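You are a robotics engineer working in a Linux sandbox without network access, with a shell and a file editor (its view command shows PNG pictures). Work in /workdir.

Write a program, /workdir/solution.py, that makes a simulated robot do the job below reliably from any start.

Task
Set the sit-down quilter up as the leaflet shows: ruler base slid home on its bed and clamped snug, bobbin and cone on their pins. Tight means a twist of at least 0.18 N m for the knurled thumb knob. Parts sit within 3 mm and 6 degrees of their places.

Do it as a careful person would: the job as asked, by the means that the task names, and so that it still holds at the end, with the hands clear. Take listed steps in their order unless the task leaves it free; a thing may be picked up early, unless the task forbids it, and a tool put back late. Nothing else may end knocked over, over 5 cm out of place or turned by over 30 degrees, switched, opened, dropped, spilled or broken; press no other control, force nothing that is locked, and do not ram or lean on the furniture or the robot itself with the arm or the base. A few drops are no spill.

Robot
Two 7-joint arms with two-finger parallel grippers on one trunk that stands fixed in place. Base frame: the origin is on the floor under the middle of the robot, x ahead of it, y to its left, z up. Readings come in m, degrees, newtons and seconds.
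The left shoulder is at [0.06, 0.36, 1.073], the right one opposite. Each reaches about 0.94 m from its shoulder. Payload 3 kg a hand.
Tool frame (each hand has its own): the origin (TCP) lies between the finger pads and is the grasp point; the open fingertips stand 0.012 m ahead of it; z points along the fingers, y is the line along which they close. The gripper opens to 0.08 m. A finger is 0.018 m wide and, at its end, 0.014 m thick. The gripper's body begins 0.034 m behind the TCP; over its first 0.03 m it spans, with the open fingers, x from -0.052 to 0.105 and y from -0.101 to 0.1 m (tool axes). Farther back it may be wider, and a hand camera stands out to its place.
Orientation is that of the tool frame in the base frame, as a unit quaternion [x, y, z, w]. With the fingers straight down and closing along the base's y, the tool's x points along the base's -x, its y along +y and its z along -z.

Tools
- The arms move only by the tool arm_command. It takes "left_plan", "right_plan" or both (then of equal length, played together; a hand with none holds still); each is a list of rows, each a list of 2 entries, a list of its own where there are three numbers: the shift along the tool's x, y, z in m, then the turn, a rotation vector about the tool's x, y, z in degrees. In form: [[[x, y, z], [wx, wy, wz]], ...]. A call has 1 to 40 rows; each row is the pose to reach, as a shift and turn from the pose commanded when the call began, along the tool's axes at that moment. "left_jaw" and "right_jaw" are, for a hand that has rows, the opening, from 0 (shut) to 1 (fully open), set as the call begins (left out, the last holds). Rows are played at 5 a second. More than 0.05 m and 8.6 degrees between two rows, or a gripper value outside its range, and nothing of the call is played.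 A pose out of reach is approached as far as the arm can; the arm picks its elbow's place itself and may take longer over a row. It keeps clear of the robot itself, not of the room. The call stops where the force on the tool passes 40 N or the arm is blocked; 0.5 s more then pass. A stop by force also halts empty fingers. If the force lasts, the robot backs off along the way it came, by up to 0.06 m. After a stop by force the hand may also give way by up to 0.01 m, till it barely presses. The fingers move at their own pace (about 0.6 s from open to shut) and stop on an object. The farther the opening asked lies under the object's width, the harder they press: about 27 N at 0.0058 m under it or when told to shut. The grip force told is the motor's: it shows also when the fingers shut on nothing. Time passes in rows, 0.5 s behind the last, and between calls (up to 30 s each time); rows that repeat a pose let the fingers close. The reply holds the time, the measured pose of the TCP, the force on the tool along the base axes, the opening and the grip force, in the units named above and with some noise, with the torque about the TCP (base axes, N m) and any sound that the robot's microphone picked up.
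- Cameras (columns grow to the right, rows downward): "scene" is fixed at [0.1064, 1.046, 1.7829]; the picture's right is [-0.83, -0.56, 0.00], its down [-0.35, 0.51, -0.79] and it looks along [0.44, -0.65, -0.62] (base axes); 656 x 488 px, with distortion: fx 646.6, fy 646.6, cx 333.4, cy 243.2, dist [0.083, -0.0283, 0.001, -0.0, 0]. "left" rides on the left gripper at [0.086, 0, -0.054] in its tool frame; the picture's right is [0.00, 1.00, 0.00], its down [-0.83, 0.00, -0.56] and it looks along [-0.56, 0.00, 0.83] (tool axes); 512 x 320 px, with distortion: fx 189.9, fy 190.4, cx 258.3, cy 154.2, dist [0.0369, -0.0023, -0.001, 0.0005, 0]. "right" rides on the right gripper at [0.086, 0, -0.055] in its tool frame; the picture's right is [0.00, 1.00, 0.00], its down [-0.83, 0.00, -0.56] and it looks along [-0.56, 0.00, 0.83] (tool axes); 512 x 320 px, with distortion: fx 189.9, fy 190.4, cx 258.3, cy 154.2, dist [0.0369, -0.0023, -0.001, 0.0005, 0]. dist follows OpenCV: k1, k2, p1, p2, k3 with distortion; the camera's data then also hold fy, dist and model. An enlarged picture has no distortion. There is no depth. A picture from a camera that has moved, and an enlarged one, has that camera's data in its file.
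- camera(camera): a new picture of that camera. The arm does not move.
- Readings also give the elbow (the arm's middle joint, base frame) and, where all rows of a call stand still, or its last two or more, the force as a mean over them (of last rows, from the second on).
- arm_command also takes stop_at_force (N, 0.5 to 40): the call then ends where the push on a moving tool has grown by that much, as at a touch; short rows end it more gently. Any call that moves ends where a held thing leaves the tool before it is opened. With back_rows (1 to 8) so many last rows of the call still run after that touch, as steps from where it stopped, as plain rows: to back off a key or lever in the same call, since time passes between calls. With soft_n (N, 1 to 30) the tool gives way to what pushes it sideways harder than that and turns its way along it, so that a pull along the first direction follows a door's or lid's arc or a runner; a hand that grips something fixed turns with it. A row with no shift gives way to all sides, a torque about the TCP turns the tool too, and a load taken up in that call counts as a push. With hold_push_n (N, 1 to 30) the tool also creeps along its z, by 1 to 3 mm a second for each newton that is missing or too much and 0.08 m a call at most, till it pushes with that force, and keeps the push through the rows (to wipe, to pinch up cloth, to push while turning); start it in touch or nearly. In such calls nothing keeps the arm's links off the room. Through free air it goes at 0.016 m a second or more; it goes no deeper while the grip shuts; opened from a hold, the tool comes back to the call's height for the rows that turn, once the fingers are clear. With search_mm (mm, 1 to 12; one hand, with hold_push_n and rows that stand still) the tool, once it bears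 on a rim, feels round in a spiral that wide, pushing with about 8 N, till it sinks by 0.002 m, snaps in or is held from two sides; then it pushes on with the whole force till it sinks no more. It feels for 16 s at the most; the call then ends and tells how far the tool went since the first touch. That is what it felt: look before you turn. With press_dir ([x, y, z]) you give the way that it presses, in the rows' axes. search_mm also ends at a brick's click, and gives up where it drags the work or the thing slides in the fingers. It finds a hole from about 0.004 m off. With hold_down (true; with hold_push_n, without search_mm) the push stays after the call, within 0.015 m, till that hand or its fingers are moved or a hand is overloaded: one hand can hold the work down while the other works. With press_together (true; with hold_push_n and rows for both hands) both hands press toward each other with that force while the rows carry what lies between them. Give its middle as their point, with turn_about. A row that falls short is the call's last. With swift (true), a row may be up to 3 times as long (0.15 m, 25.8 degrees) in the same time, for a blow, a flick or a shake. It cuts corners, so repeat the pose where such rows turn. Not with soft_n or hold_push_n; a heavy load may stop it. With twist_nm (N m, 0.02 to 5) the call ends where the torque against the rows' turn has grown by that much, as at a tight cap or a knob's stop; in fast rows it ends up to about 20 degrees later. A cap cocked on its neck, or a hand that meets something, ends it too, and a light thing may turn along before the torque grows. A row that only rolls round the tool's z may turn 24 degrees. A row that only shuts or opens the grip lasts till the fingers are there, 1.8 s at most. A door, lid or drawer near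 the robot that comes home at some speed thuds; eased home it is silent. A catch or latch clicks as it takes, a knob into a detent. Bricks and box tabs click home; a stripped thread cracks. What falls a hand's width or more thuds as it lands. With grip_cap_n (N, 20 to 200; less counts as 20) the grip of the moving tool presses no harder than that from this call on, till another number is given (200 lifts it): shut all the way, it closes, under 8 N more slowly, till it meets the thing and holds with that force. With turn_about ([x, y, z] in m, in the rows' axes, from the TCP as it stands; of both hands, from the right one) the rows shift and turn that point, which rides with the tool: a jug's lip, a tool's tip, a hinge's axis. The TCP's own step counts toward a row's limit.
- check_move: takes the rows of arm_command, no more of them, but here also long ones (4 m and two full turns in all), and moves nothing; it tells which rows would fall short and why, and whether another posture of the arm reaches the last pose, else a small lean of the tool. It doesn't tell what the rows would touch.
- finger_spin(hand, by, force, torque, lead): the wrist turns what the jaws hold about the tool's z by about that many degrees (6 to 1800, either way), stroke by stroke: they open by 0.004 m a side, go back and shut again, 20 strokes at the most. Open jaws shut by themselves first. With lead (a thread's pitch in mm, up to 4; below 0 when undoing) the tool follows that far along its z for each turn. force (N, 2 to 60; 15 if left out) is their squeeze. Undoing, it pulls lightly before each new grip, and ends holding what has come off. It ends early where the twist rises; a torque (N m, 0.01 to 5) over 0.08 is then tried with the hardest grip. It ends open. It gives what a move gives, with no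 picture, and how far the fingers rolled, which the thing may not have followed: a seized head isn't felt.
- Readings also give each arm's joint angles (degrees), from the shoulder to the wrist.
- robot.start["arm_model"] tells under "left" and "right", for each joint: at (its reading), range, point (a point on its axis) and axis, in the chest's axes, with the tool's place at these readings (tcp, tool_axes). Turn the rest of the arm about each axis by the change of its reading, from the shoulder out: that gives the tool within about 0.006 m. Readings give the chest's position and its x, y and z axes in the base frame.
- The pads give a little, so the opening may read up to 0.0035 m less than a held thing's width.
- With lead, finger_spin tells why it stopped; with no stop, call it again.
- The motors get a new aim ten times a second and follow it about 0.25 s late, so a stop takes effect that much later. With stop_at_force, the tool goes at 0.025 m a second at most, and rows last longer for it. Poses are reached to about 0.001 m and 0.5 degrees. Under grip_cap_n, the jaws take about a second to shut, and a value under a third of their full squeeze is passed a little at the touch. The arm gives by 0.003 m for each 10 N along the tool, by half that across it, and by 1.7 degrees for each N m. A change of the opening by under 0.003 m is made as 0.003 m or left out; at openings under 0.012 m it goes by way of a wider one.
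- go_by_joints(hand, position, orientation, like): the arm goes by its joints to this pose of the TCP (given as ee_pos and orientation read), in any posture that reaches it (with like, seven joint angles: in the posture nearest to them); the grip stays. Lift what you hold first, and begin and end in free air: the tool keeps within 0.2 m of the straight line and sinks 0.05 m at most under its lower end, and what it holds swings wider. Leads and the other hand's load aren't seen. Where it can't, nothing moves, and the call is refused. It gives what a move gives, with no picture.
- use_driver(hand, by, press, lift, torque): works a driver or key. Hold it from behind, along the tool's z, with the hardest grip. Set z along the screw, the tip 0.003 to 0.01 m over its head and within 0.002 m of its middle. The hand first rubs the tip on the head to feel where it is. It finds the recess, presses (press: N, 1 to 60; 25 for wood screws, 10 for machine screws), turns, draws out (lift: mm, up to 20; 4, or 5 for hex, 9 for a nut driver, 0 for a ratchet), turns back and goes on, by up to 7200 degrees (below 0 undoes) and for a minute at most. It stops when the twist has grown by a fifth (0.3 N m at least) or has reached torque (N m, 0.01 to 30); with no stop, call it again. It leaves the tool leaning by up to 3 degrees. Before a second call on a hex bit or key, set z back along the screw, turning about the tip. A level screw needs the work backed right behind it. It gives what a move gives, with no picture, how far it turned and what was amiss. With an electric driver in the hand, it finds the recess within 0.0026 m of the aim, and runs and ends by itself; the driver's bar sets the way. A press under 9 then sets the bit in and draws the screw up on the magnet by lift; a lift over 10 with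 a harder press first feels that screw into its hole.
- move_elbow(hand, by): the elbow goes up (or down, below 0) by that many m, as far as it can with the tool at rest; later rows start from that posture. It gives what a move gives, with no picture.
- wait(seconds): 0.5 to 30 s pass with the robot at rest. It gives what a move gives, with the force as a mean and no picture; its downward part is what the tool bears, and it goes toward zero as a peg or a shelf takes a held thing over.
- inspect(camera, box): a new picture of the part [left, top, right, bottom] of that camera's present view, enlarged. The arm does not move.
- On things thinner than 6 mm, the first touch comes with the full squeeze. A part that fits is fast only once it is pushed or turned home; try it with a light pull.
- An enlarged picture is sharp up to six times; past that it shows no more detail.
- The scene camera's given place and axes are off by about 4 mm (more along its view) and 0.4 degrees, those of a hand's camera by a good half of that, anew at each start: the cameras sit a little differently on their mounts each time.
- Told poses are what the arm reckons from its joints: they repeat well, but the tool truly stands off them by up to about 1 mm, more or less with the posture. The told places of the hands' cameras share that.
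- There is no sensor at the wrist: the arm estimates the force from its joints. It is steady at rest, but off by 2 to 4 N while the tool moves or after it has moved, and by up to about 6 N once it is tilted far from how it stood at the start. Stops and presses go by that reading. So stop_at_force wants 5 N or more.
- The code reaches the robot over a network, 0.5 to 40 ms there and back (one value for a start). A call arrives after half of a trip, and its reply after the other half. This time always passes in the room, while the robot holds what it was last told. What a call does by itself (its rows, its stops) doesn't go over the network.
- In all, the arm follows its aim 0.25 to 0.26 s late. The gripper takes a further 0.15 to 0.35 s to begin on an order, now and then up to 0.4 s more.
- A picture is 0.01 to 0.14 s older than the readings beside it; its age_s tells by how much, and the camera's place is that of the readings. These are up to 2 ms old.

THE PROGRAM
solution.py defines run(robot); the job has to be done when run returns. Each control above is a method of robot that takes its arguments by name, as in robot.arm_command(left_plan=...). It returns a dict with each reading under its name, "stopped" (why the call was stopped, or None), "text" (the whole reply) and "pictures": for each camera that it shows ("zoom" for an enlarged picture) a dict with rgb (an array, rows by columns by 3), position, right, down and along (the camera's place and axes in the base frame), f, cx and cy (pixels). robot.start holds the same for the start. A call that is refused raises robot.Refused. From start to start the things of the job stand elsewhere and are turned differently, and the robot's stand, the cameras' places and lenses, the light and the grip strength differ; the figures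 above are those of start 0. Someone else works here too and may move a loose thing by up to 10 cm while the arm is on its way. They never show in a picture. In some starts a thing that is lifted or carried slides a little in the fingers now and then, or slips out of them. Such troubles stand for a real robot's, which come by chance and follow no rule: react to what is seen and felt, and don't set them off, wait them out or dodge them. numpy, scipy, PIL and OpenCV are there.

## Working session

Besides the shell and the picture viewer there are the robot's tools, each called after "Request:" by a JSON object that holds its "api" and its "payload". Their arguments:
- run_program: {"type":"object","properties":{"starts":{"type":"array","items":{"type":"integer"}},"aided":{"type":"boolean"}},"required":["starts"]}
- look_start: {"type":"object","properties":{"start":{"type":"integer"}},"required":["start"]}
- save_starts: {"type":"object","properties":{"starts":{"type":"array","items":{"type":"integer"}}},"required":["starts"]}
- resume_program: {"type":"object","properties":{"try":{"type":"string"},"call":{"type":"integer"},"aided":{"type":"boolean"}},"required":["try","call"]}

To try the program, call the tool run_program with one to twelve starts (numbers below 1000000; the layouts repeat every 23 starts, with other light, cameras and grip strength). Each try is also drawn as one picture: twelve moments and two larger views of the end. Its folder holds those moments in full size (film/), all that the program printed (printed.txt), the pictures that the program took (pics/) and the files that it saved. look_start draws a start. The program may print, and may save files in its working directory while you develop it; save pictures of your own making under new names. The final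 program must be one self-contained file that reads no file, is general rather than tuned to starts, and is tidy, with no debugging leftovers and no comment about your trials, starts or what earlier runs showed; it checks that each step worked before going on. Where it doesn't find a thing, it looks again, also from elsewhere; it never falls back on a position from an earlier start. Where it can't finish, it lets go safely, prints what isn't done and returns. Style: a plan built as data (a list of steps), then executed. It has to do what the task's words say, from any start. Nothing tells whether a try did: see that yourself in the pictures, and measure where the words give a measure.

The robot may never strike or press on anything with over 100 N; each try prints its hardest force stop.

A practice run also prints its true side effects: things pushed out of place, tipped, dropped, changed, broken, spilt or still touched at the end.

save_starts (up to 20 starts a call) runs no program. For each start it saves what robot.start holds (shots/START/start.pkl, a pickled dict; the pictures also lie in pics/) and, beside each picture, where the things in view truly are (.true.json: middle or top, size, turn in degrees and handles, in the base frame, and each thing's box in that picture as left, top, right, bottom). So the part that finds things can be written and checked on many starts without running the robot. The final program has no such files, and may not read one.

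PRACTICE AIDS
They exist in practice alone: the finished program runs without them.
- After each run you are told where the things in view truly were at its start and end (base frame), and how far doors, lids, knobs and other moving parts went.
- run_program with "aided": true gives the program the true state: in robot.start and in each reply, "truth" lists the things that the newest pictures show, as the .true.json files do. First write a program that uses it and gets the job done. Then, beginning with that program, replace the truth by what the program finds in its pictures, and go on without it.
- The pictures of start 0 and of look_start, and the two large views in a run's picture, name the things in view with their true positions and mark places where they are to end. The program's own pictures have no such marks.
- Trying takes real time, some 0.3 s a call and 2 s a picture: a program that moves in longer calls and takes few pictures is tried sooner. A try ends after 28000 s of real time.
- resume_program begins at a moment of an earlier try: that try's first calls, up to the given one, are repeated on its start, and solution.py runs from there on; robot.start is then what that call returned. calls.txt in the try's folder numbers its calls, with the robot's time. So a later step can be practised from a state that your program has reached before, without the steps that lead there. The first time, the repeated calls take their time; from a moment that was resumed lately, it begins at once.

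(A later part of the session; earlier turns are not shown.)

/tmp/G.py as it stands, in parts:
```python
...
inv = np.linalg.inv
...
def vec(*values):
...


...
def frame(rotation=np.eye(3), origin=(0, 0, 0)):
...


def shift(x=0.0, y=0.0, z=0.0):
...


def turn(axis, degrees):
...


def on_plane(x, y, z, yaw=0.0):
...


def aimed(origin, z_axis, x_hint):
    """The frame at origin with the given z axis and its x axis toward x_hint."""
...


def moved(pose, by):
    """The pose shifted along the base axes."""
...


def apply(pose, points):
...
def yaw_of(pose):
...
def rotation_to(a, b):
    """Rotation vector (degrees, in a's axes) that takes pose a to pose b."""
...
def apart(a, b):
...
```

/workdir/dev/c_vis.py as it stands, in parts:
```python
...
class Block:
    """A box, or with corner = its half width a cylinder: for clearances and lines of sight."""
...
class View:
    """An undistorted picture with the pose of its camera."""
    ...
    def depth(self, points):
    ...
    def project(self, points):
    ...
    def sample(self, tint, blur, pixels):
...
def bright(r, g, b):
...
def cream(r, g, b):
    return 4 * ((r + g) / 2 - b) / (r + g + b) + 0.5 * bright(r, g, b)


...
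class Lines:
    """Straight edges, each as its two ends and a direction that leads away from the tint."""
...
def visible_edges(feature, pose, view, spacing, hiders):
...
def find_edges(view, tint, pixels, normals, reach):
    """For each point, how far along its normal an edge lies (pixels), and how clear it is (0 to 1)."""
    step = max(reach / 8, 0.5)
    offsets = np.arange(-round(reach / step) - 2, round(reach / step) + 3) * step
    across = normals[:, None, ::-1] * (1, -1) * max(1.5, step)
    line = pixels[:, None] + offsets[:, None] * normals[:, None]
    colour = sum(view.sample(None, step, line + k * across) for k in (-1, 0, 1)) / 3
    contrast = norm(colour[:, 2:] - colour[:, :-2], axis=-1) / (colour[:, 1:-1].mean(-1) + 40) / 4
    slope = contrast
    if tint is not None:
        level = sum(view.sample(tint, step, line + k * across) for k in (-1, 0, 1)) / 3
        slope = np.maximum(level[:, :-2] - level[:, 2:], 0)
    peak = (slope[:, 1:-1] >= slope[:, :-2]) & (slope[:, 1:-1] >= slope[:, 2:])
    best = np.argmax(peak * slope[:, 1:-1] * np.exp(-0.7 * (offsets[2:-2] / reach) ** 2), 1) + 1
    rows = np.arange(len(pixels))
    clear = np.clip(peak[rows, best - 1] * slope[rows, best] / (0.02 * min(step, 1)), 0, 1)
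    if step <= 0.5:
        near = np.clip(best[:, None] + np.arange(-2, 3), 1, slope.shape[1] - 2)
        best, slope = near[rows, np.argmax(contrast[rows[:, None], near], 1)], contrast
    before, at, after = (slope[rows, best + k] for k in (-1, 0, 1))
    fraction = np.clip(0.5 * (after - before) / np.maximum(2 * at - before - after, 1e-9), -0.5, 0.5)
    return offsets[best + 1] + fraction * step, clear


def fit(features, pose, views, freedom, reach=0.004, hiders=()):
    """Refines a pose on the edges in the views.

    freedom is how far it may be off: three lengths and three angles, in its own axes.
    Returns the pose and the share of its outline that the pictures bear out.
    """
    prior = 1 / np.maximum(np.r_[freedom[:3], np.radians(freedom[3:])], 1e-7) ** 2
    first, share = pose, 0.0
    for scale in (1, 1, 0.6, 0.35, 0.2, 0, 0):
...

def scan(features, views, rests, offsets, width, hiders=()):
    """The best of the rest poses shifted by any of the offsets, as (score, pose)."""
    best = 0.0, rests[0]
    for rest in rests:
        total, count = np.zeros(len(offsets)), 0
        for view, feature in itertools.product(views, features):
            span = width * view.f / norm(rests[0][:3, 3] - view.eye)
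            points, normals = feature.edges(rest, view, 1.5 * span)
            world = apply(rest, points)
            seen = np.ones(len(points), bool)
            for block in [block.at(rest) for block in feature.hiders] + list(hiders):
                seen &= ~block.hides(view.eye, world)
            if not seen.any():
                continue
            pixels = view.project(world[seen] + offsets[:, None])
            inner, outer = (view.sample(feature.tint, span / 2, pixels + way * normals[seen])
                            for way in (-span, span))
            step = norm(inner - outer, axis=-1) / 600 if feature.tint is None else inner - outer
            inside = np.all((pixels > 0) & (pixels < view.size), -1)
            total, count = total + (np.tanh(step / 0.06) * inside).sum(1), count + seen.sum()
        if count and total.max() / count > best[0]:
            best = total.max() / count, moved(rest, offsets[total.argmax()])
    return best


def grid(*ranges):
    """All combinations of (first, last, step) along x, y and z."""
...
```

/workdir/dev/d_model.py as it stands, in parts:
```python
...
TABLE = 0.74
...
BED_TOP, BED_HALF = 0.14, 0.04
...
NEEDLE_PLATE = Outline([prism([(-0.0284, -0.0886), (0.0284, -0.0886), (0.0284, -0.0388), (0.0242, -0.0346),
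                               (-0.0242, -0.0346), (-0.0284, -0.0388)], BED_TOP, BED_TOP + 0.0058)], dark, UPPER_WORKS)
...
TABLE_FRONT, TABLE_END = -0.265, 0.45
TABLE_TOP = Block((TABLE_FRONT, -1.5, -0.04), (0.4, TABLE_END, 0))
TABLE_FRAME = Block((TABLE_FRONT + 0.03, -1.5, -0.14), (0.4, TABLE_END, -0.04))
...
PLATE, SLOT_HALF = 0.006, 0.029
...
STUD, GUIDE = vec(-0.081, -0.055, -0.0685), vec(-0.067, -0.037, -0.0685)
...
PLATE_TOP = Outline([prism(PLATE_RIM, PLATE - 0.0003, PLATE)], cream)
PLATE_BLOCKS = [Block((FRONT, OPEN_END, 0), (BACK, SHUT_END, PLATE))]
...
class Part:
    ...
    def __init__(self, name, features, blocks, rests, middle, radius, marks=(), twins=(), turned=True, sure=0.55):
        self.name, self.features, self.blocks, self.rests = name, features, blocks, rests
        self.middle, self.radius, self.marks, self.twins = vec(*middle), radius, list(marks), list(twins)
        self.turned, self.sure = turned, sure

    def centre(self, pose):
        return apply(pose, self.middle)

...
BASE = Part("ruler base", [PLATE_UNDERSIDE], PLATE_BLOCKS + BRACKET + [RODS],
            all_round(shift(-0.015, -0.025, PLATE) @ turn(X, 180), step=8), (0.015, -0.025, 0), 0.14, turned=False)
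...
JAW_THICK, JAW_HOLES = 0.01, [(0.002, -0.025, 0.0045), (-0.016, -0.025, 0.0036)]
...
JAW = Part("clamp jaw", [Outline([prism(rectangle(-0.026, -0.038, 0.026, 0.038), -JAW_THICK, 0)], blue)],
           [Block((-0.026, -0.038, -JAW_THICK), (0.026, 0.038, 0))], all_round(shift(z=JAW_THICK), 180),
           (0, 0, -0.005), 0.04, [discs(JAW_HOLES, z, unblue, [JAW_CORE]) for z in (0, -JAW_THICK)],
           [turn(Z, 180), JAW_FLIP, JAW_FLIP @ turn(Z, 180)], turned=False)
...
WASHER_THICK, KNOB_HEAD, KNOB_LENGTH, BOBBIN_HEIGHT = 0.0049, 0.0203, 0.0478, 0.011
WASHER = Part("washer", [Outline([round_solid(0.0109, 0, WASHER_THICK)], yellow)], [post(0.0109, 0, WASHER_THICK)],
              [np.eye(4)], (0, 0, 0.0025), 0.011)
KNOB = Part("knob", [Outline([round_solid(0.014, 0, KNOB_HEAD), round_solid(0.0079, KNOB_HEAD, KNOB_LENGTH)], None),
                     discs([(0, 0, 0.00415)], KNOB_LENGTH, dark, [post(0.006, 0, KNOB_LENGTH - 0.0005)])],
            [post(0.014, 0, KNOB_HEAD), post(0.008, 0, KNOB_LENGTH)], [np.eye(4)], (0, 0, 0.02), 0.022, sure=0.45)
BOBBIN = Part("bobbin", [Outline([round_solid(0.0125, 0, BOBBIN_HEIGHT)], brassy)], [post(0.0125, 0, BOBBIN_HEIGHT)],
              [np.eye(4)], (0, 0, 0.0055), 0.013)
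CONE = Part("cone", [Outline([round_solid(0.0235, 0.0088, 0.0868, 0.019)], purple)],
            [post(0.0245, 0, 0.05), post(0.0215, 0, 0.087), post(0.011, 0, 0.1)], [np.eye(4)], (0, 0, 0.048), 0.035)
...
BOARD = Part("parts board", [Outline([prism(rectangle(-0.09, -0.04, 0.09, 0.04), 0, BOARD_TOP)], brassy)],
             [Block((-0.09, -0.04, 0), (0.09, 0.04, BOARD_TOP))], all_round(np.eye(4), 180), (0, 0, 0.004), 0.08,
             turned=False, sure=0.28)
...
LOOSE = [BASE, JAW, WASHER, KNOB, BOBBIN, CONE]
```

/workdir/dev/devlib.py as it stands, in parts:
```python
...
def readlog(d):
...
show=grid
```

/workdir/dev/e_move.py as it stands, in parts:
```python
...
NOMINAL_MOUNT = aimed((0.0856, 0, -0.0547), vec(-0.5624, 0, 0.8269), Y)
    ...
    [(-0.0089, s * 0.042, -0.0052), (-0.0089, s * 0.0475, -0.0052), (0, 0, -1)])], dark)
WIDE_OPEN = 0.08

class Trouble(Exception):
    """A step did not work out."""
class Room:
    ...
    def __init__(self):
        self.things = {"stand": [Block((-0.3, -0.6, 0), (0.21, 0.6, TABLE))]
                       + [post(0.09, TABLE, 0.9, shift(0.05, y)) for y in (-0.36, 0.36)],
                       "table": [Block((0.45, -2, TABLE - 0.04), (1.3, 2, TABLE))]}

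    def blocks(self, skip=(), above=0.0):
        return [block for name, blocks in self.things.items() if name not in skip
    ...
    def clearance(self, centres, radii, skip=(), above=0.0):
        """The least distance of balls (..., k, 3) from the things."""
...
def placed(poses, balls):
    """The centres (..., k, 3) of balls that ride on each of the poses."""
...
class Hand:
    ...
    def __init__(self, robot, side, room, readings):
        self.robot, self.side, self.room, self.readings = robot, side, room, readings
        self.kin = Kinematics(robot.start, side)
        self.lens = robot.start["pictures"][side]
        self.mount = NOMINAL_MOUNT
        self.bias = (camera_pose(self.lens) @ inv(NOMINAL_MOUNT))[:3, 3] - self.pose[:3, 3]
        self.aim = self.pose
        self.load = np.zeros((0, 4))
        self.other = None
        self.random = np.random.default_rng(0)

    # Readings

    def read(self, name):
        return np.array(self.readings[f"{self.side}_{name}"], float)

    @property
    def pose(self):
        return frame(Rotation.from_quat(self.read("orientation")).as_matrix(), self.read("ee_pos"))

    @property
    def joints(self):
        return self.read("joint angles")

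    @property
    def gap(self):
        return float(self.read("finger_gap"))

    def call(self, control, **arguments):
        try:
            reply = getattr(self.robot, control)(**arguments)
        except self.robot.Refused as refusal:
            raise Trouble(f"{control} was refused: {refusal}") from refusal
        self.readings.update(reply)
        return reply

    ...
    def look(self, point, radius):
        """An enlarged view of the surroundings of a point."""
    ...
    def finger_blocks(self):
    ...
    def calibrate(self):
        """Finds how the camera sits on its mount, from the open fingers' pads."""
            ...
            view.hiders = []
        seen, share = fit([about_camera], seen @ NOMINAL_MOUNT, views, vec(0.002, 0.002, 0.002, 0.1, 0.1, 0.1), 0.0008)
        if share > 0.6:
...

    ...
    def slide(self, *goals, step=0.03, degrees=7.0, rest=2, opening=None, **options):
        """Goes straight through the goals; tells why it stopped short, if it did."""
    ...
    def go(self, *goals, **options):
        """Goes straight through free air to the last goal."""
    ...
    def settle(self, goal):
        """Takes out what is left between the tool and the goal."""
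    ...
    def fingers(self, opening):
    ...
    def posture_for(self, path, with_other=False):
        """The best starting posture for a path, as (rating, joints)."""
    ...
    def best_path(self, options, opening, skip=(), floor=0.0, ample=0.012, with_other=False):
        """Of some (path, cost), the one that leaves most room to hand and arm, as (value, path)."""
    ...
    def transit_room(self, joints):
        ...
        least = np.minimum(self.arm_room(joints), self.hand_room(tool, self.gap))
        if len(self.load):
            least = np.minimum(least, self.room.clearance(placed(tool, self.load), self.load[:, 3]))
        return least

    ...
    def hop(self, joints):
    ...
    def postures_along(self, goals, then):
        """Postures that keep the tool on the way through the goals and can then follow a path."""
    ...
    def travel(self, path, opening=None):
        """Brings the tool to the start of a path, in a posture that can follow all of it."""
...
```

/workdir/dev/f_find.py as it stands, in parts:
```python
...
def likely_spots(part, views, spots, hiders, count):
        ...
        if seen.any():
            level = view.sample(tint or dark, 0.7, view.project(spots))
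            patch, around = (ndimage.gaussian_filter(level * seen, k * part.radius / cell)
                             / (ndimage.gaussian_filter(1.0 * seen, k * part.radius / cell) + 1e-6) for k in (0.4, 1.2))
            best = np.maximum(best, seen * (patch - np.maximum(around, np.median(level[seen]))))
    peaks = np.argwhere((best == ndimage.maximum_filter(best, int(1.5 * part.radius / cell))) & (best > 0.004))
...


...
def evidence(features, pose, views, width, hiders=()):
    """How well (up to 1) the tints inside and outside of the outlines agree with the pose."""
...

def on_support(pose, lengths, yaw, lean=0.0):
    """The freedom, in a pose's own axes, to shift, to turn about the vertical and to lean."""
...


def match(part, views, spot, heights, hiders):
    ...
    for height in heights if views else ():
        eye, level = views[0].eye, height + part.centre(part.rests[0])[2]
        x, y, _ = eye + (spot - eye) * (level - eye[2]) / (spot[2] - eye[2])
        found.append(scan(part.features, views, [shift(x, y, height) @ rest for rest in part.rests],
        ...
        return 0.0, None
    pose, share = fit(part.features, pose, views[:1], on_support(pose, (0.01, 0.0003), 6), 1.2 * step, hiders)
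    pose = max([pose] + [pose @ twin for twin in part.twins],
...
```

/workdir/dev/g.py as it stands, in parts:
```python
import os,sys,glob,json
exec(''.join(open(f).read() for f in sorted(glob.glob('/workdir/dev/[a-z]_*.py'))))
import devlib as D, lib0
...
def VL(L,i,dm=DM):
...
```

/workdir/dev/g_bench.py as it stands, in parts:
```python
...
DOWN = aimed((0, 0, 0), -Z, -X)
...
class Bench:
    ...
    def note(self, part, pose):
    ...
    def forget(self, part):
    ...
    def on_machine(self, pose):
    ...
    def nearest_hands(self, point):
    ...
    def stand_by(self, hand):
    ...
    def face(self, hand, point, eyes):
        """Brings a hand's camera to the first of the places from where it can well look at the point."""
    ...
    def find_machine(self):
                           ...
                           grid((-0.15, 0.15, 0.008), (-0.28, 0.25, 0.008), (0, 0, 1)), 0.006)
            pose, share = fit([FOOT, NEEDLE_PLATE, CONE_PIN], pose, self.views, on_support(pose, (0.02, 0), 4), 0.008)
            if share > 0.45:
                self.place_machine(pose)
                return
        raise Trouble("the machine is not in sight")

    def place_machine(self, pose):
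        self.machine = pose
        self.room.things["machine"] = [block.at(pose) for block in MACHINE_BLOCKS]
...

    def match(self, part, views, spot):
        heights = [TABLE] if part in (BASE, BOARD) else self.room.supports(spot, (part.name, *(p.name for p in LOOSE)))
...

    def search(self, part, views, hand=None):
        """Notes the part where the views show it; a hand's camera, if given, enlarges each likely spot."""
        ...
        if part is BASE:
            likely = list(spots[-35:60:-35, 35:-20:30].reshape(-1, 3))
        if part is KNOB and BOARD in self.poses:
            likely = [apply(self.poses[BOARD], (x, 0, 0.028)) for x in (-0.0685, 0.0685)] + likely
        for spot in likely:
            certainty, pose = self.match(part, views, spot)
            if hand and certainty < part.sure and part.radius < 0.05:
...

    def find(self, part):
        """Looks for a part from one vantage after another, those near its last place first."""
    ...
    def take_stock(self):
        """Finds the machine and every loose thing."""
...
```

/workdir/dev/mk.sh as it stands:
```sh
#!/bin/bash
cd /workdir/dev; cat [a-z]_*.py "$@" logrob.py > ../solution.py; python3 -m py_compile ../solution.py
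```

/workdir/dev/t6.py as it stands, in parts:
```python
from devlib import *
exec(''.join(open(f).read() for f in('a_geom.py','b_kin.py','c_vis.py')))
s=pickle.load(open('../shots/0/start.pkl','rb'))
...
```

```bash
cd /workdir/dev && python3 - <<'E'
s=open('c_vis.py').read()
old=s[s.index("def fit("):s.index("def scan(")]
new='''def fit(features, pose, views, freedom, reach=0.004, hiders=(), about=None):
    """Refines a pose on the edges in the views.

    freedom is how far it may be off: three lengths and three angles, along and about the axes of a frame
    (upright at the pose if none is given). Returns the pose and the share of its outline that is borne out.
    """
    prior = 1 / np.maximum(np.r_[freedom[:3], np.radians(freedom[3:])], 1e-7) ** 2
    first = carrier = shift(*pose[:3, 3]) if about is None else about
    seat, share = inv(first) @ pose, 0.0
    for scale in (1, 1, 0.6, 0.35, 0.2, 0, 0):
        slopes, errors, weights, widths = [], [], [], []
        for view, feature in itertools.product(views, features):
            points, normals = visible_edges(feature, pose, view, 4, hiders)
            if not len(points):
                continue
            world = apply(pose, points)
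            width = max(2.5, scale * reach * view.f / np.median(view.depth(world)))
            pixels = view.project(world)
            error, clear = find_edges(view, feature.tint, pixels, normals, width)
            local = np.c_[normals, -np.sum(normals * (pixels - view.centre), 1) / view.f]
            pull = (local * view.f / view.depth(world)[:, None]) @ view.pose[:3, :3].T @ carrier[:3, :3]
            slopes.append(np.c_[pull, np.cross(apply(seat, points), pull)])
            errors.append(error)
            weights.append(clear)
            widths.append(np.full(len(error), width))
        if sum(map(len, errors)) < 12:
            return first @ seat, 0.0
        slopes, errors, weights, widths = map(np.concatenate, (slopes, errors, weights, widths))
        off = np.r_[apply(inv(first), carrier[:3, 3]), np.radians(rotation_to(first, carrier))]
        change = np.zeros(6)
        for tolerance in (1.0, 0.5, 0.3, 0.25):
            weight = weights / (1 + ((errors - slopes @ change) / (tolerance * widths)) ** 2) ** 2 / widths ** 2
            change = np.linalg.solve(slopes.T * weight @ slopes + np.diag(prior),
                                     slopes.T @ (weight * errors) - prior * off)
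        carrier = carrier @ shift(*change[:3]) @ turn(change[3:], np.degrees(1))
        pose = carrier @ seat
        share = np.mean(weights * (np.abs(errors - slopes @ change) < 1.3))
    return pose, share


def level(length, height=0.0, yaw=0.0, lean=0.0):
    """The freedom of a thing that stands on something."""
    return vec(length, length, height, lean, lean, yaw)


'''
s=s.replace(old,new); s=s.replace("level = sum(view.sample(tint","strength = sum(view.sample(tint").replace("np.maximum(level[:, :-2] - level[:, 2:], 0)","np.maximum(strength[:, :-2] - strength[:, 2:], 0)")
open('c_vis.py','w').write(s)
s=open('f_find.py').read()
s=s.replace(s[s.index("def on_support"):s.index("def match(")],"").replace("on_support(pose, (0.01, 0.0003), 6)","level(0.01, 0.0003, 6)")
s=s.replace("level = view.sample","strength = view.sample").replace("level * seen","strength * seen").replace("level[seen]","strength[seen]").replace("eye, level = views","eye, z = views").replace("(level - eye[2])","(z - eye[2])")
open('f_find.py','w').write(s)
s=open('g_bench.py').read()
s=s.replace("on_support(pose, (0.02, 0), 4)","level(0.02, 0, 4)")
open('g_bench.py','w').write(s)
s=open('e_move.py').read()
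s=s.replace("views, vec(0.002, 0.002, 0.002, 0.1, 0.1, 0.1), 0.0008)","views, level(0.002, 0.002, 0.1, 0.1), 0.0008)")
s=s.replace('''        self.load = np.zeros((0, 4))
''','''        self.part, self.seat, self.width = None, None, None
''')
s=s.replace('''        if len(self.load):
            least = np.minimum(least, self.room.clearance(placed(tool, self.load), self.load[:, 3]))
''','''        if self.part:
            load = placed(tool @ self.seat, self.part.corners)
            least = np.minimum(least, self.room.clearance(load, 0))
            least = np.minimum(least, load[..., 0].mean(-1) - self.room.table_front + 0.03)
''')
s=s.replace('''"table": [Block((0.45, -2, TABLE - 0.04), (1.3, 2, TABLE))]}
''','''"table": [Block((0.45, -2, TABLE - 0.04), (1.3, 2, TABLE))]}
        self.table_front = None
''')
s=s.replace('''    def call(self, control''','''    @property
    def load(self):
        """The pose of the part that the hand holds."""
        return self.pose @ self.seat

    def call(self, control''')
open('e_move.py','w').write(s)
s=open('d_model.py').read()
s=s.replace('''        self.turned, self.sure = turned, sure
''','''        self.turned, self.sure = turned, sure
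        self.corners = np.vstack([apply(block.pose, list(itertools.product(
            *(np.linspace(-half, half, int(half / 0.02) + 2) for half in block.half)))) for block in blocks])
''')
s=s.replace("TABLE_TOP = Block(","TABLE_EDGE = Lines([[(TABLE_FRONT, -0.3, 0), (TABLE_FRONT, 0.42, 0), -X]], bright)\nTABLE_TOP = Block(")
open('d_model.py','w').write(s)
s=open('g_bench.py').read()
s=s.replace('''                self.place_machine(pose)
                return
''','''                self.place_machine(pose)
                edge, _ = fit([TABLE_EDGE], pose, self.views, vec(0.02, 0, 0, 0, 0, 0), 0.012)
                self.table_front = TABLE_FRONT + self.on_machine(edge)[0, 3]
                self.room.table_front = edge[0, 3] + TABLE_FRONT
                return
''')
open('g_bench.py','w').write(s)
E
cat > h_handle.py <<'E'


# ---------------------------------------------------------------- taking and setting down

class Grip:
    """Where the tool stands in a part's frame, how wide the part is there and how little the grip is liked."""

    def __init__(self, pose, width, cost=0.0):
        self.pose, self.width, self.cost = pose, width, cost
        self.opening = min(max(width + 0.02, 0.036), WIDE_OPEN)


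def from_above(width, tips, tilt, at=(0, 0), yaw=0, cost=0.0):
    """A grip whose fingertips go down to the given height; a positive tilt raises the camera."""
    tool = turn(Z, yaw) @ DOWN @ turn(Y, tilt)
    anchor = apply(tool, (-0.006 * np.sin(np.radians(2 * tilt)), 0, 0.012))
    lowest = apply(tool, [(x, 0, 0.012) for x in (-0.009, 0.009)])[:, 2].min()
    return Grip(moved(tool, (at[0] - anchor[0], at[1] - anchor[1], tips - lowest)), width, cost + abs(tilt) / 200)


TILTS = (0, 15, -15, 30, -28, 45, 60)
CARRY_GRIPS = {
    BOBBIN: [from_above(0.025, 0.0012, tilt) for tilt in TILTS],
    WASHER: [from_above(0.0218, 0.0008, tilt) for tilt in TILTS[:5]],
    KNOB: [from_above(0.0158, KNOB_HEAD + 0.008, tilt) for tilt in TILTS],
    CONE: [from_above(0.0216, 0.0885, tilt) for tilt in TILTS],
    JAW: [from_above(0.052, 0.0012 - JAW_THICK, tilt, (0, y), yaw, abs(y) * 5)
          for tilt in TILTS[:6] for yaw in (90, -90) for y in (0, -0.02, 0.02)]}
PARKING_RIGHT = grid((-0.2, -0.02, 0.03), (-0.555, -0.46, 0.03), (0, 0, 1))
PARKING_LEFT = grid((-0.17, -0.08, 0.03), (0.2, 0.32, 0.04), (0, 0, 1))


class Handler(Bench):
    """Picks parts up, keeps track of how they sit in the fingers, and sets them down."""

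    def pick_path(self, hand, part, grip):
        options = []
        for yaw in range(0, 360, 15) if part.turned else (0,):
            at = self.poses[part] @ turn(Z, yaw) @ grip.pose
            lifted = moved(at, 0.02 * Z)
            options.append(([at @ shift(z=-0.075), at, lifted, lifted @ shift(z=-0.05)], 0))
        floor = apply(self.poses[part], part.corners)[:, 2].min() + 0.006
        return hand.best_path(options, grip.opening, (part.name, "risers"), floor)

    def choose(self, part, grips, onward, hands=None):
        """The hand, grip and path that suit both the taking and what comes after it."""
        best = 0.0, None
        for hand in hands or self.nearest_hands(self.poses[part][:3, 3]):
            for grip in sorted(grips, key=lambda grip: grip.cost):
                if best[0] > 0.85 - grip.cost:
                    break
                value, path = self.pick_path(hand, part, grip)
                if value - grip.cost > best[0]:
                    value = min(value, onward(hand, grip)) - grip.cost
                    best = max(best, (value, (hand, grip, path)), key=lambda choice: choice[0])
        return best

    def close_in(self, hand, part, grip):
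        """Approaches a part while watching it; tells whether it still lies where it was seen."""
        views = []
        for back in (0.075, 0.03):
            pose = self.poses[part]
            hand.go(pose @ grip.pose @ shift(z=-back), step=0.02)
            views.append(hand.look(part.centre(pose), 1.3 * part.radius + 0.012))
            pose, share = fit(part.features, pose, views, level(0.006, 0.001, 0 if part.turned else 4), 0.006,
                              self.hiders(part.name))
            certainty = evidence(part.features, pose, views[-1:], 0.0015, self.hiders(part.name))
            print("  close", part.name, round(share, 2), round(certainty, 2), pose[:3, 3] - self.poses[part][:3, 3])
            if share < 0.35 or certainty < 0.35:
                return False
            self.note(part, pose)
        return True

    def look_again(self, hand, part):
        self.forget(part)
        if not self.search(part, [hand.look(part.centre(self.poses[part]), part.radius + 0.11)], hand):
            self.find(part)

    def take(self, part, grips, onward, hands=None):
        """Picks a part up and returns the hand that holds it."""
        for _ in range(4):
            value, choice = self.choose(part, grips, onward, hands)
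            if not choice:
                raise Trouble(f"no hand can get at the {part.name}")
            hand, grip, path = choice
            print("take", part.name, hand.side, round(value, 2), path[1][:3, 2], path[1][:3, 0])
            self.note(part, path[1] @ inv(grip.pose))
            self.stand_by(hand.other)
            hand.travel(path, grip.opening)
            if self.close_in(hand, part, grip) and self.grasp(hand, part, grip):
                lifted = moved(hand.aim, 0.02 * Z)
                hand.go(lifted, step=0.007)
                hand.go(lifted @ shift(z=-0.05), step=0.02)
                self.check_hold(hand)
                return hand
            hand.go(path[0], opening=grip.opening)
            self.look_again(hand, part)
        raise Trouble(f"the {part.name} could not be gripped")

    def grasp(self, hand, part, grip):
        goal = self.poses[part] @ grip.pose
        if hand.slide(goal, step=0.008, stop_at_force=12):
            return False
        hand.settle(goal)
        hand.fingers(0)
        if not -0.004 < hand.gap - grip.width < 0.0015:
            hand.fingers(grip.opening)
            return False
        seat = inv(hand.pose) @ self.poses[part]
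        hand.part, hand.width, hand.seat = part, hand.gap, moved(seat, Y * (inv(grip.pose)[1, 3] - seat[1, 3]))
        self.forget(part)
        return True

    def check_hold(self, hand):
        """Looks at how the part sits between the fingers and takes note of any slip."""
        part, pose = hand.part, hand.load
        if hand.gap < hand.width - 0.004:
            raise Trouble(f"the {part.name} has left the fingers")
        if part is BASE:
            return
        view = hand.look(part.centre(pose), 1.3 * part.radius + 0.008)
        features, tool = part.features + part.marks, hand.pose
        kept, share = fit(features, pose, [view], vec(0.0002, 0.0002, 0.0002, 0.2, 0.2, 0.2), 0.001, about=tool)
        slid, slid_share = fit(features, pose, [view], vec(0.002, 0.0003, 0.002, 0.5, 4, 0.5), 0.005, about=tool)
        print("  hold", part.name, *[(round(s, 2), np.round(apply(inv(tool), part.centre(p)) - part.centre(hand.seat), 4),
                                      np.round(rotation_to(hand.seat, inv(tool) @ p) @ hand.seat[:3, :3].T, 1))
                                     for s, p in ((share, kept), (slid_share, slid))])
        hand.seat = inv(tool) @ (slid if slid_share > share + 0.15 else kept)

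    def put_path(self, hand, part, grip, pose, rise=0.03, skip=()):
        """The best way down to where a part is to stand, and away from there."""
        options = []
        for yaw in range(0, 360, 15):
            at = shift(*pose[:3, 3]) @ turn(Z, yaw) @ frame(pose[:3, :3]) @ grip.pose
            options.append(([moved(at, rise * Z), at, at @ shift(z=-0.06)], 0))
        return hand.best_path(options, grip.opening, (part.name, *skip), pose[2, 3] + 0.002)

    def free_spot(self, part, spots):
        """The part's pose at the spot that is clearest of other things."""
        points = apply(self.machine, spots)
        room = self.room.clearance(points[:, None] + 0.01 * Z, part.radius, (part.name, "table"))
        return shift(*points[np.argmax(np.minimum(room, 0.06))]) @ part.rests[0]

    def release(self, hand, opening, back=0.06):
        """Opens the fingers, draws the hand back and notes where the part was left."""
        part, pose = hand.part, hand.load
        hand.fingers(opening)
        hand.part = None
        self.note(part, pose)
        hand.go(hand.aim @ shift(z=-back), step=0.015)

    def put_down(self, hand, pose, rise=0.03):
        """Stands the held part on the table."""
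        part, grip = hand.part, Grip(inv(hand.seat), hand.width)
        value, path = self.put_path(hand, part, grip, pose, rise)
        if value <= 0:
            raise Trouble(f"the {part.name} cannot be set down")
        hand.travel(path)
        pose = path[1] @ hand.seat
        self.check_hold(hand)
        goal = pose @ inv(hand.seat)
        hand.go(moved(goal, 0.008 * Z), step=0.015)
        hand.slide(moved(goal, -0.0006 * Z), step=0.003, stop_at_force=8)
        self.release(hand, grip.opening)

    def park(self, part, spots):
        """Moves a part out of the way."""
        pose = self.free_spot(part, spots)
        hand = self.take(part, CARRY_GRIPS[part], lambda hand, grip: self.put_path(hand, part, grip, pose)[0])
        self.put_down(hand, pose)
E
cat > i_base.py <<'E'


# ---------------------------------------------------------------- the ruler base

ROD_GRIPS = [Grip(aimed((0.005, -0.0476, STUD[2]), Z, side * X), 0.027) for side in (-1, 1)]
EDGE_GRIP = Grip(shift(-0.057, -0.028, PLATE / 2) @ turn(Z, 10) @ aimed((0, 0, 0), X, -Y), PLATE)
HOME = -0.0346


class BaseFitter(Handler):
    """Turns the ruler base over and slides it on to the bed."""

    def on_bed(self, y, x=0.0, z=0.0):
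        return self.machine @ shift(x, y, BED_TOP + z)

    def edge_path(self, base):
        at = base @ EDGE_GRIP.pose
        return [at @ shift(z=-0.05), at, moved(at, 0.05 * Z)]

    def bring_to_edge(self):
        """Lays the upturned base over the table's edge, where its plate can be gripped."""
        hand = self.left
        places = [self.machine @ on_plane(self.table_front - 0.021, 0.22, PLATE, yaw) @ turn(X, 180)
                  @ shift(*-EDGE_GRIP.pose[:2, 3]) for yaw in (50, 55, 60)]
        place = max(places, key=lambda place: min(hand.posture_for(self.edge_path(place))[0], 0.8))

        def carry(grip):
            return [moved(self.poses[BASE] @ grip.pose, 0.05 * Z), moved(place @ grip.pose, 0.05 * Z), place @ grip.pose,
                    moved(place @ grip.pose, 0.15 * Z)]

        self.take(BASE, ROD_GRIPS, lambda hand, grip: hand.posture_for(carry(grip))[0], [hand], carry)
        goal = place @ inv(hand.seat)
        hand.go(moved(goal, 0.05 * Z), step=0.02, degrees=5)
        hand.go(moved(goal, 0.012 * Z), step=0.015)
        hand.slide(moved(goal, -0.001 * Z), step=0.004, stop_at_force=10)
        self.release(hand, 0.05, 0.15)
        self.look_again(hand, BASE)

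    def take_by_edge(self):
        hand = self.left
        path = self.edge_path(self.poses[BASE])
        hand.travel(path, EDGE_GRIP.opening)
        if not self.grasp(hand, BASE, EDGE_GRIP):
            hand.go(path[0])
            raise Trouble("the ruler base's edge could not be gripped")
        hand.go(path[2], step=0.008)

    def turn_over(self):
        """Rolls the base over while it hangs from the fingers, so that its weight cannot twist it in them."""
        hand = self.left
        start, home = (self.on_bed(y, 0, 0.003) @ inv(hand.seat) for y in (0.155, HOME))
        hanging = self.machine @ on_plane(-0.08, 0.24, 0.22, 70) @ aimed((0, 0, 0), X, Y) @ turn(X, -72)
        halfway = self.machine @ on_plane(-0.08, 0.19, BED_TOP + 0.006, 45) @ frame(EDGE_GRIP.pose[:3, :3])
        for joints in hand.postures_along([hanging, hanging @ turn(Z, 90), hanging @ turn(Z, 180), halfway, start],
                                          [start, home]):
            hand.hop(joints)
        self.check_hold(hand)

    def sight_plate(self, base):
        """The right hand's look at plate and needle plate; gives the base's pose and renews the machine's."""
        hand = self.right
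        middle = apply(self.machine, (0, -0.02, BED_TOP))
        views = [hand.look(apply(base, (0.01, -0.04, 0)), 0.13), hand.look(middle, 0.06)]
        hiders = [block.at(self.left.pose) for block in self.left.finger_blocks() + [CAMERA]] + self.hiders(BASE.name)
        machine, seen = fit([NEEDLE_PLATE, BED_STRIP], self.machine, views, level(0.004, 0.0005, 0.5), 0.005,
                            [block.at(base) for block in PLATE_BLOCKS], )
        base, share = fit([PLATE_TOP], base, views, level(0.006, 0.001, 4, 0.5), 0.008, hiders)
        print("  sight", round(seen, 2), round(share, 2), (inv(self.machine) @ machine)[:3, 3], rotation_to(self.machine, machine))
        return machine, base
E
python3 - <<'E'
p='/workdir/dev/'
s=open(p+'h_handle.py').read()
s=s.replace("def take(self, part, grips, onward, hands=None):","def take(self, part, grips, onward, hands=None, then=None):")
s=s.replace("            hand.travel(path, grip.opening)\n            if self.close_in","            hand.travel(path + (then(grip) if then else []), grip.opening)\n            if self.close_in")
open(p+'h_handle.py','w').write(s)
s=open(p+'e_move.py').read()
s=s.replace("WIDE_OPEN = 0.08","CAMERA = Block((0.02, -0.022, -0.1), (0.112, 0.022, -0.04))\nWIDE_OPEN = 0.08")
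open(p+'e_move.py','w').write(s)
E
cat > e10.py <<'E'
def run(robot):
    J=BaseFitter(robot)
    J.take_stock()
    print('M',J.machine[:3,3],yaw_of(J.machine),J.table_front,{p.name:np.round(J.on_machine(P)[:3,3],4) for p,P in J.poses.items()})
    J.park(KNOB,PARKING_RIGHT)
    J.bring_to_edge(); J.take_by_edge(); J.turn_over()
    point=apply(J.machine,(0,0,BED_TOP))
    print(J.face(J.right,point,[apply(J.machine,e) for e in [(-0.13,-0.06,0.40),(-0.17,-0.1,0.40),(-0.2,-0.14,0.38)]]))
    J.right.look(point,0.16); J.right.look(point,0.06)
    save(J)
E
cat > x0.py <<'E'
import pickle
def viewpose(point,az,el,dist,roll=0):
    d=turn(Z,az)[:3,:3]@vec(np.cos(np.radians(el)),0,-np.sin(np.radians(el)))
    return aimed(point-dist*d,d,turn(Z,az)[:3,:3]@Y)@turn(Z,roll)@inv(NOMINAL_MOUNT)
def up(P,h): return moved(P,h*Z)
def scenezoom(J,point,r):
    p=J.left.robot.start['pictures']['scene']; d=point-p['position']
    u=p['cx']+p['f']*(d@p['right'])/(d@p['along']); v=p['cy']+p['f']*(d@p['down'])/(d@p['along']); w=p['f']*r/(d@p['along'])
    J.left.call('inspect',camera='scene',box=[int(max(0,u-1.34*w)),int(max(0,v-w)),int(min(655,u+1.34*w)),int(min(487,v+w))])
def save(J,name='state'):
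    r=J.left.robot
    extra={k:v for k,v in J.__dict__.items() if k not in('room','hands','left','right','poses','views')}
    pickle.dump(dict(start=r.start,room=J.room.__dict__,extra=extra,poses={p.name:P for p,P in J.poses.items()},
        hands=[dict(mount=h.mount,aim=h.aim,seat=h.seat,width=h.width,part=h.part and h.part.name) for h in J.hands]),open(name+'.pkl','wb'))
    print('SAVED',name,'at call',r.n)
def restore(robot,cls,path):
    S=pickle.load(open(f'/workdir/runs/{path}.pkl','rb')); now=dict(robot.start); robot.start=S['start']
    J=cls(robot); J.left.readings.update(now); J.room.__dict__.update(S['room']); J.__dict__.update(S['extra'])
    names={p.name:p for p in LOOSE+[BOARD]}
    J.poses={names[k]:v for k,v in S['poses'].items()}
    for h,d in zip(J.hands,S['hands']): h.__dict__.update(d); h.part=names.get(d['part'])
    return J
E
cat > t30.py <<'E'
from g import *
H=on_plane(-0.08, 0.24, 0.22, 70) @ aimed((0, 0, 0), X, Y) @ turn(X, -72); print(H[:3,:3].T)
H=on_plane(-0.08, 0.24, 0.22, 70) @ aimed((0, 0, 0), X, Y) @ turn(X, 72); print(H[:3,:3].T)
print((turn(X,180)@EDGE_GRIP.pose)[:3,:3].T)
E
python3 t30.py
```

```text
[[-0.9397  0.342   0.    ]
 [-0.3253 -0.8937  0.309 ]
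 [ 0.1057  0.2904  0.9511]]
[[-0.9397  0.342   0.    ]
 [ 0.3253  0.8937  0.309 ]
 [ 0.1057  0.2904 -0.9511]]
[[ 0.1736  0.9848 -0.    ]
 [ 0.      0.      1.    ]
 [ 0.9848 -0.1736  0.    ]]
```

```bash
cd /workdir/dev && sed -i 's/aimed((0, 0, 0), X, Y) @ turn(X, -72)/aimed((0, 0, 0), X, Y) @ turn(X, 72)/' i_base.py && ./mk.sh x0.py e10.py && echo ok
```

```text
ok
```

Request:
{"api": "run_program", "payload": {"starts": [0]}}

```text
start 0: the program ran to its end; ended at 139 s after 97 calls; force stops 0; side effects: none; picture: runs/013_start0/film.png
truly, at the start (base frame, m): slotted ruler base middle [0.759, 0.491, 0.783], turned 82.0 degrees; clamp jaw middle [0.649, 0.255, 0.761], turned -62.0 degrees; thrust washer middle [0.68, 0.195, 0.758], turned -62.0 degrees; brass bobbin middle [0.618, 0.018, 0.745], turned -83.0 degrees; quilting thread cone middle [0.682, -0.239, 0.79], turned 164.0 degrees; knurled thumb knob middle [0.704, 0.149, 0.772], turned -62.0 degrees
truly, at the end (base frame, m): slotted ruler base middle [0.591, 0.477, 0.783], turned 140.0 degrees; clamp jaw middle [0.649, 0.255, 0.761], turned -62.0 degrees; thrust washer middle [0.68, 0.195, 0.758], turned -62.0 degrees; brass bobbin middle [0.618, 0.018, 0.745], turned -83.0 degrees; quilting thread cone middle [0.682, -0.239, 0.79], turned 164.0 degrees; knurled thumb knob middle [0.781, -0.289, 0.764], turned -108.0 degrees; black plug middle [0.658, -0.458, 0.747], turned 90.0 degrees; black lead middle [0.758, -0.5, 0.743]; black plug middle [0.658, -0.542, 0.747], turned 90.0 degrees
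cpu 19 <run_path>.Trouble: the ruler base is not to be seen
```

```bash
cd /workdir/dev && cat > tr.sh <<'E'
#!/bin/bash
# tr.sh [dir] : trace without the plain moves
d=${1:-$(ls -d /workdir/runs/*_start* | tail -1)}; grep -v '^\[' $d/trace.txt | cut -c1-${W:-220}; grep -E 'STOP|REFUSED' $d/trace.txt | cut -c1-260
E
chmod +x tr.sh; ./tr.sh; python3 - <<'E'
import sys; sys.path.insert(0,'/workdir/dev')
import devlib as D
L=D.readlog(13); z=[i for i,l in enumerate(L) if l[0]=='inspect']; print(z)
D.show([L[i][2]['pictures']['zoom']['rgb'] for i in z[10:19]],3)
E
```

```text
M [0.83   0.2058 0.74  ] -0.04709959481089487 -0.26523632428601174 {'clamp jaw': array([-0.1752,  0.0468,  0.01  ]), 'parts board': array([-0.1525, -0.006 , -0.    ]), 'ruler base': array([-0.0858,  0.2603,  0.006 ]), 'c
take knob right 0.92 [ 0.1829  0.1831 -0.9659] [0.6827 0.6833 0.2588]
  close knob 0.62 0.91 [-0.0017  0.0017 -0.    ]
  close knob 0.67 0.78 [ 0.0001  0.0001 -0.0005]
  hold knob (np.float32(0.82), array([-0.0001, -0.    , -0.0002]), array([ 0., -0., -0.])) (np.float32(0.92), array([-0.0001, -0.    , -0.0003]), array([ 0. , -0.4,  0. ]))
  hold knob (np.float32(0.8), array([-0.0001,  0.0001, -0.0002]), array([-0., -0., -0.])) (np.float32(0.9), array([-0.0003,  0.0001, -0.0003]), array([-0.1, -0.4, -0. ]))
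take ruler base left 1.0 [-0. -0. -1.] [-0.9896  0.1439  0.    ]
  close ruler base 0.97 0.85 [-0.0009  0.0012 -0.0005]
  close ruler base 0.95 0.89 [ 0.0002 -0.     -0.0001]
Traceback (most recent call last):
  File "solution.py", line 1445, in run
    try: _run(_Log(robot))
         ~~~~^^^^^^^^^^^^^
  File "solution.py", line 1410, in run
    J.bring_to_edge(); J.take_by_edge(); J.turn_over()
    ~~~~~~~~~~~~~~~^^
  File "solution.py", line 1350, in bring_to_edge
    self.look_again(hand, BASE)
    ~~~~~~~~~~~~~~~^^^^^^^^^^^^
  File "solution.py", line 1220, in look_again
    self.find(part)
    ~~~~~~~~~^^^^^^
  File "solution.py", line 1130, in find
    raise Trouble(f"the {part.name} is not to be seen")
<run_path>.Trouble: the ruler base is not to be seen
[2, 3, 5, 6, 7, 8, 9, 10, 11, 12, 21, 23, 29, 37, 49, 51, 61, 63, 64, 66, 67, 69, 70, 77, 78, 86, 87, 96, 97]
```

View /workdir/pics/a.png

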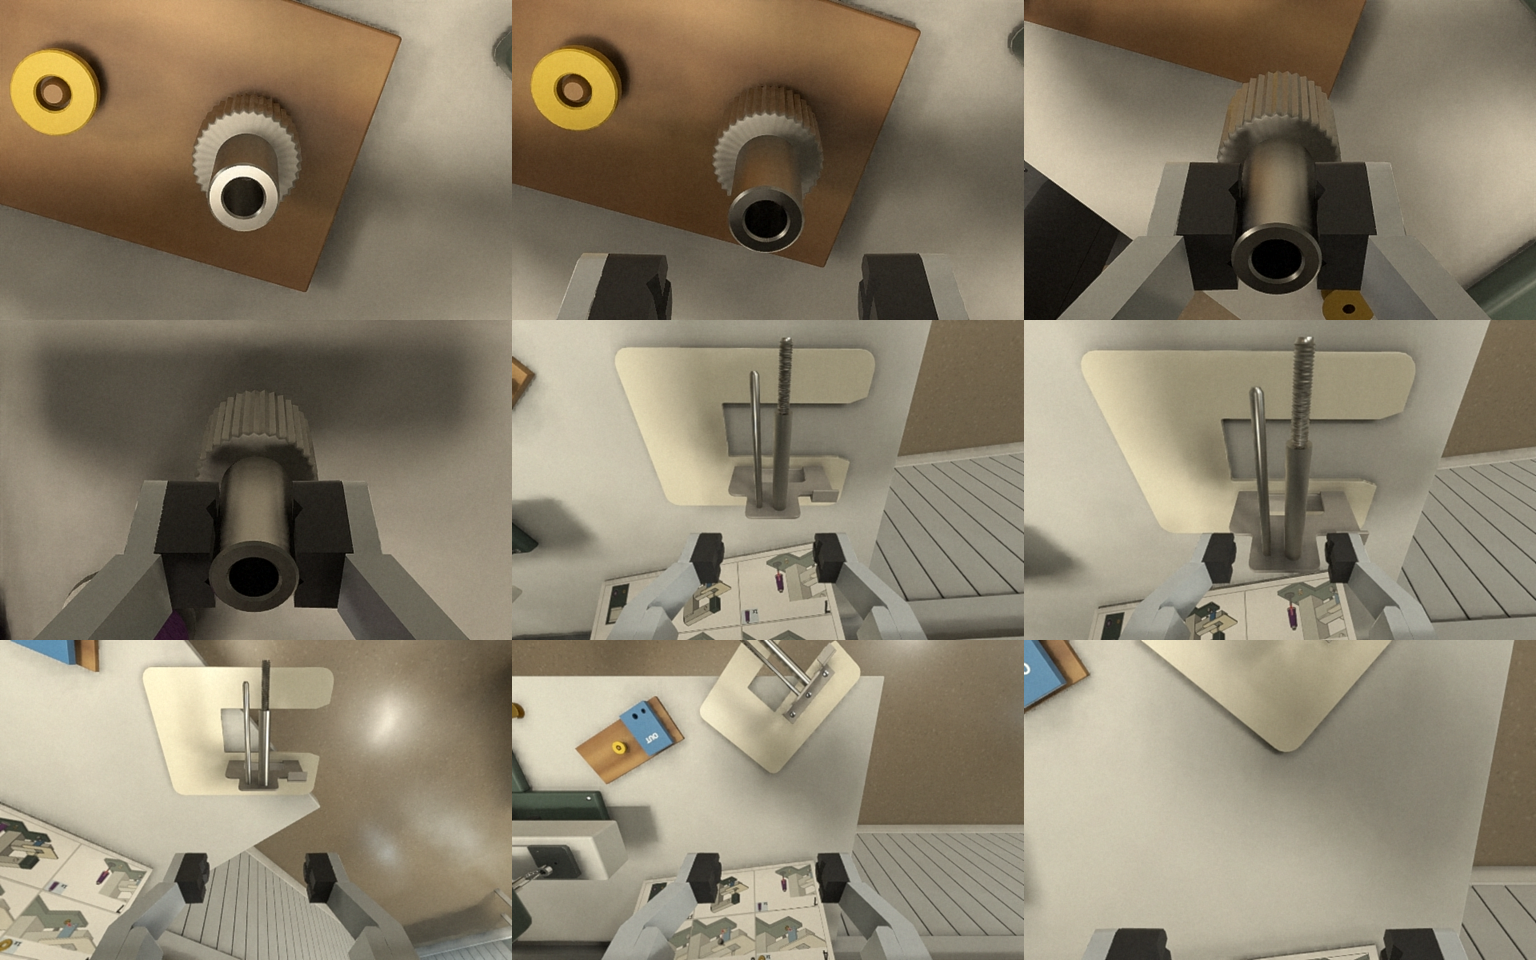

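```bash
cd /workdir/dev && python3 - <<'E'
s=open('c_vis.py').read()
s=s.replace("return 4 * ((r + g) / 2 - b) / (r + g + b) + 0.5 * bright(r, g, b)","return 4 * (1.6 * g - 0.6 * r - b) / (r + g + b) + 0.5 * bright(r, g, b)")
open('c_vis.py','w').write(s)
s=open('g_bench.py').read()
s=s.replace("likely = list(spots[-35:60:-35, 35:-20:30].reshape(-1, 3))","likely = list(spots[-35:60:-35, 12:-20:32].reshape(-1, 3))")
s=s.replace('''        for spot in likely:
''','''        for spot in ([part.centre(self.poses[part])] if part in self.poses else []) + likely:
''')
open('g_bench.py','w').write(s)
E
cat > t31.py <<'E'
from g import *
S=pickle.load(open('survey.pkl','rb'))
for s in range(12):
    vs=[View(*v) for v in S[s]['vs']]
    c,P=match(BASE,vs,BASE.centre(S[s]['B'])+vec(.03,.03,0),[TABLE],[]); print(s,round(c,2),apart(P,S[s]['B']))
L=D.readlog(13); v=VL(L,61)
c,P=match(BASE,[v],vec(0.585,0.485,0.746),[TABLE],[]); print(c,P[:3,3],yaw_of(P))
E
python3 t31.py
```

```text
0 0.82 (np.float64(0.0002677348442369882), np.float64(0.06728358983199931))
1 0.78 (np.float64(0.0011964884647034802), np.float64(0.10598289650090974))
2 0.84 (np.float64(9.687374663081313e-05), np.float64(0.04646246205335281))
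3 0.81 (np.float64(0.0003995875405470339), np.float64(0.05224325777424084))
4 0.85 (np.float64(0.000769605781704412), np.float64(0.08073880682882341))
5 0.83 (np.float64(0.0006277403784240134), np.float64(0.0279236204641543))
6 0.84 (np.float64(0.00041361028210256973), np.float64(0.05144827477829192))
7 0.83 (np.float64(0.0006283974041984376), np.float64(0.07434000199605637))
8 0.82 (np.float64(0.0006555083802260294), np.float64(0.011565765524191798))
9 0.81 (np.float64(0.0003397561333166198), np.float64(0.04804857153417151))
10 0.81 (np.float64(0.0009496452227455843), np.float64(0.08079304936295421))
11 0.81 (np.float64(0.0010100571294411921), np.float64(0.01587426953177315))
0.7538389169057805 [0.6027 0.451  0.7459] 50.49161437012282
```

```bash
cd /workdir/dev && sed -i 's/J.bring_to_edge(); J.take_by_edge(); J.turn_over()/J.bring_to_edge(); save(J,"edge"); J.take_by_edge(); J.turn_over()/' e10.py && ./mk.sh x0.py e10.py && echo ok
```

```text
ok
```

Request:
{"api": "run_program", "payload": {"starts": [0]}}

```text
start 0: the program ran to its end; ended at 59 s after 45 calls; force stops 0; side effects: none; picture: runs/014_start0/film.png
truly, at the start (base frame, m): slotted ruler base middle [0.759, 0.491, 0.783], turned 82.0 degrees; clamp jaw middle [0.649, 0.255, 0.761], turned -62.0 degrees; thrust washer middle [0.68, 0.195, 0.758], turned -62.0 degrees; brass bobbin middle [0.618, 0.018, 0.745], turned -83.0 degrees; quilting thread cone middle [0.682, -0.239, 0.79], turned 164.0 degrees; knurled thumb knob middle [0.704, 0.149, 0.772], turned -62.0 degrees
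truly, at the end (base frame, m): slotted ruler base middle [0.759, 0.491, 0.783], turned 82.0 degrees; clamp jaw middle [0.649, 0.255, 0.761], turned -62.0 degrees; thrust washer middle [0.68, 0.195, 0.758], turned -62.0 degrees; brass bobbin middle [0.618, 0.018, 0.745], turned -83.0 degrees; quilting thread cone middle [0.682, -0.239, 0.79], turned 164.0 degrees; knurled thumb knob middle [0.781, -0.289, 0.764], turned -108.0 degrees; black plug middle [0.658, -0.458, 0.747], turned 90.0 degrees; black plug middle [0.658, -0.542, 0.747], turned 90.0 degrees; black lead middle [0.758, -0.5, 0.743]; yellow plug middle [0.656, -0.608, 0.747], turned 90.0 degrees
cpu 9 <run_path>.Trouble: the right hand did not get through (out of reach)
```

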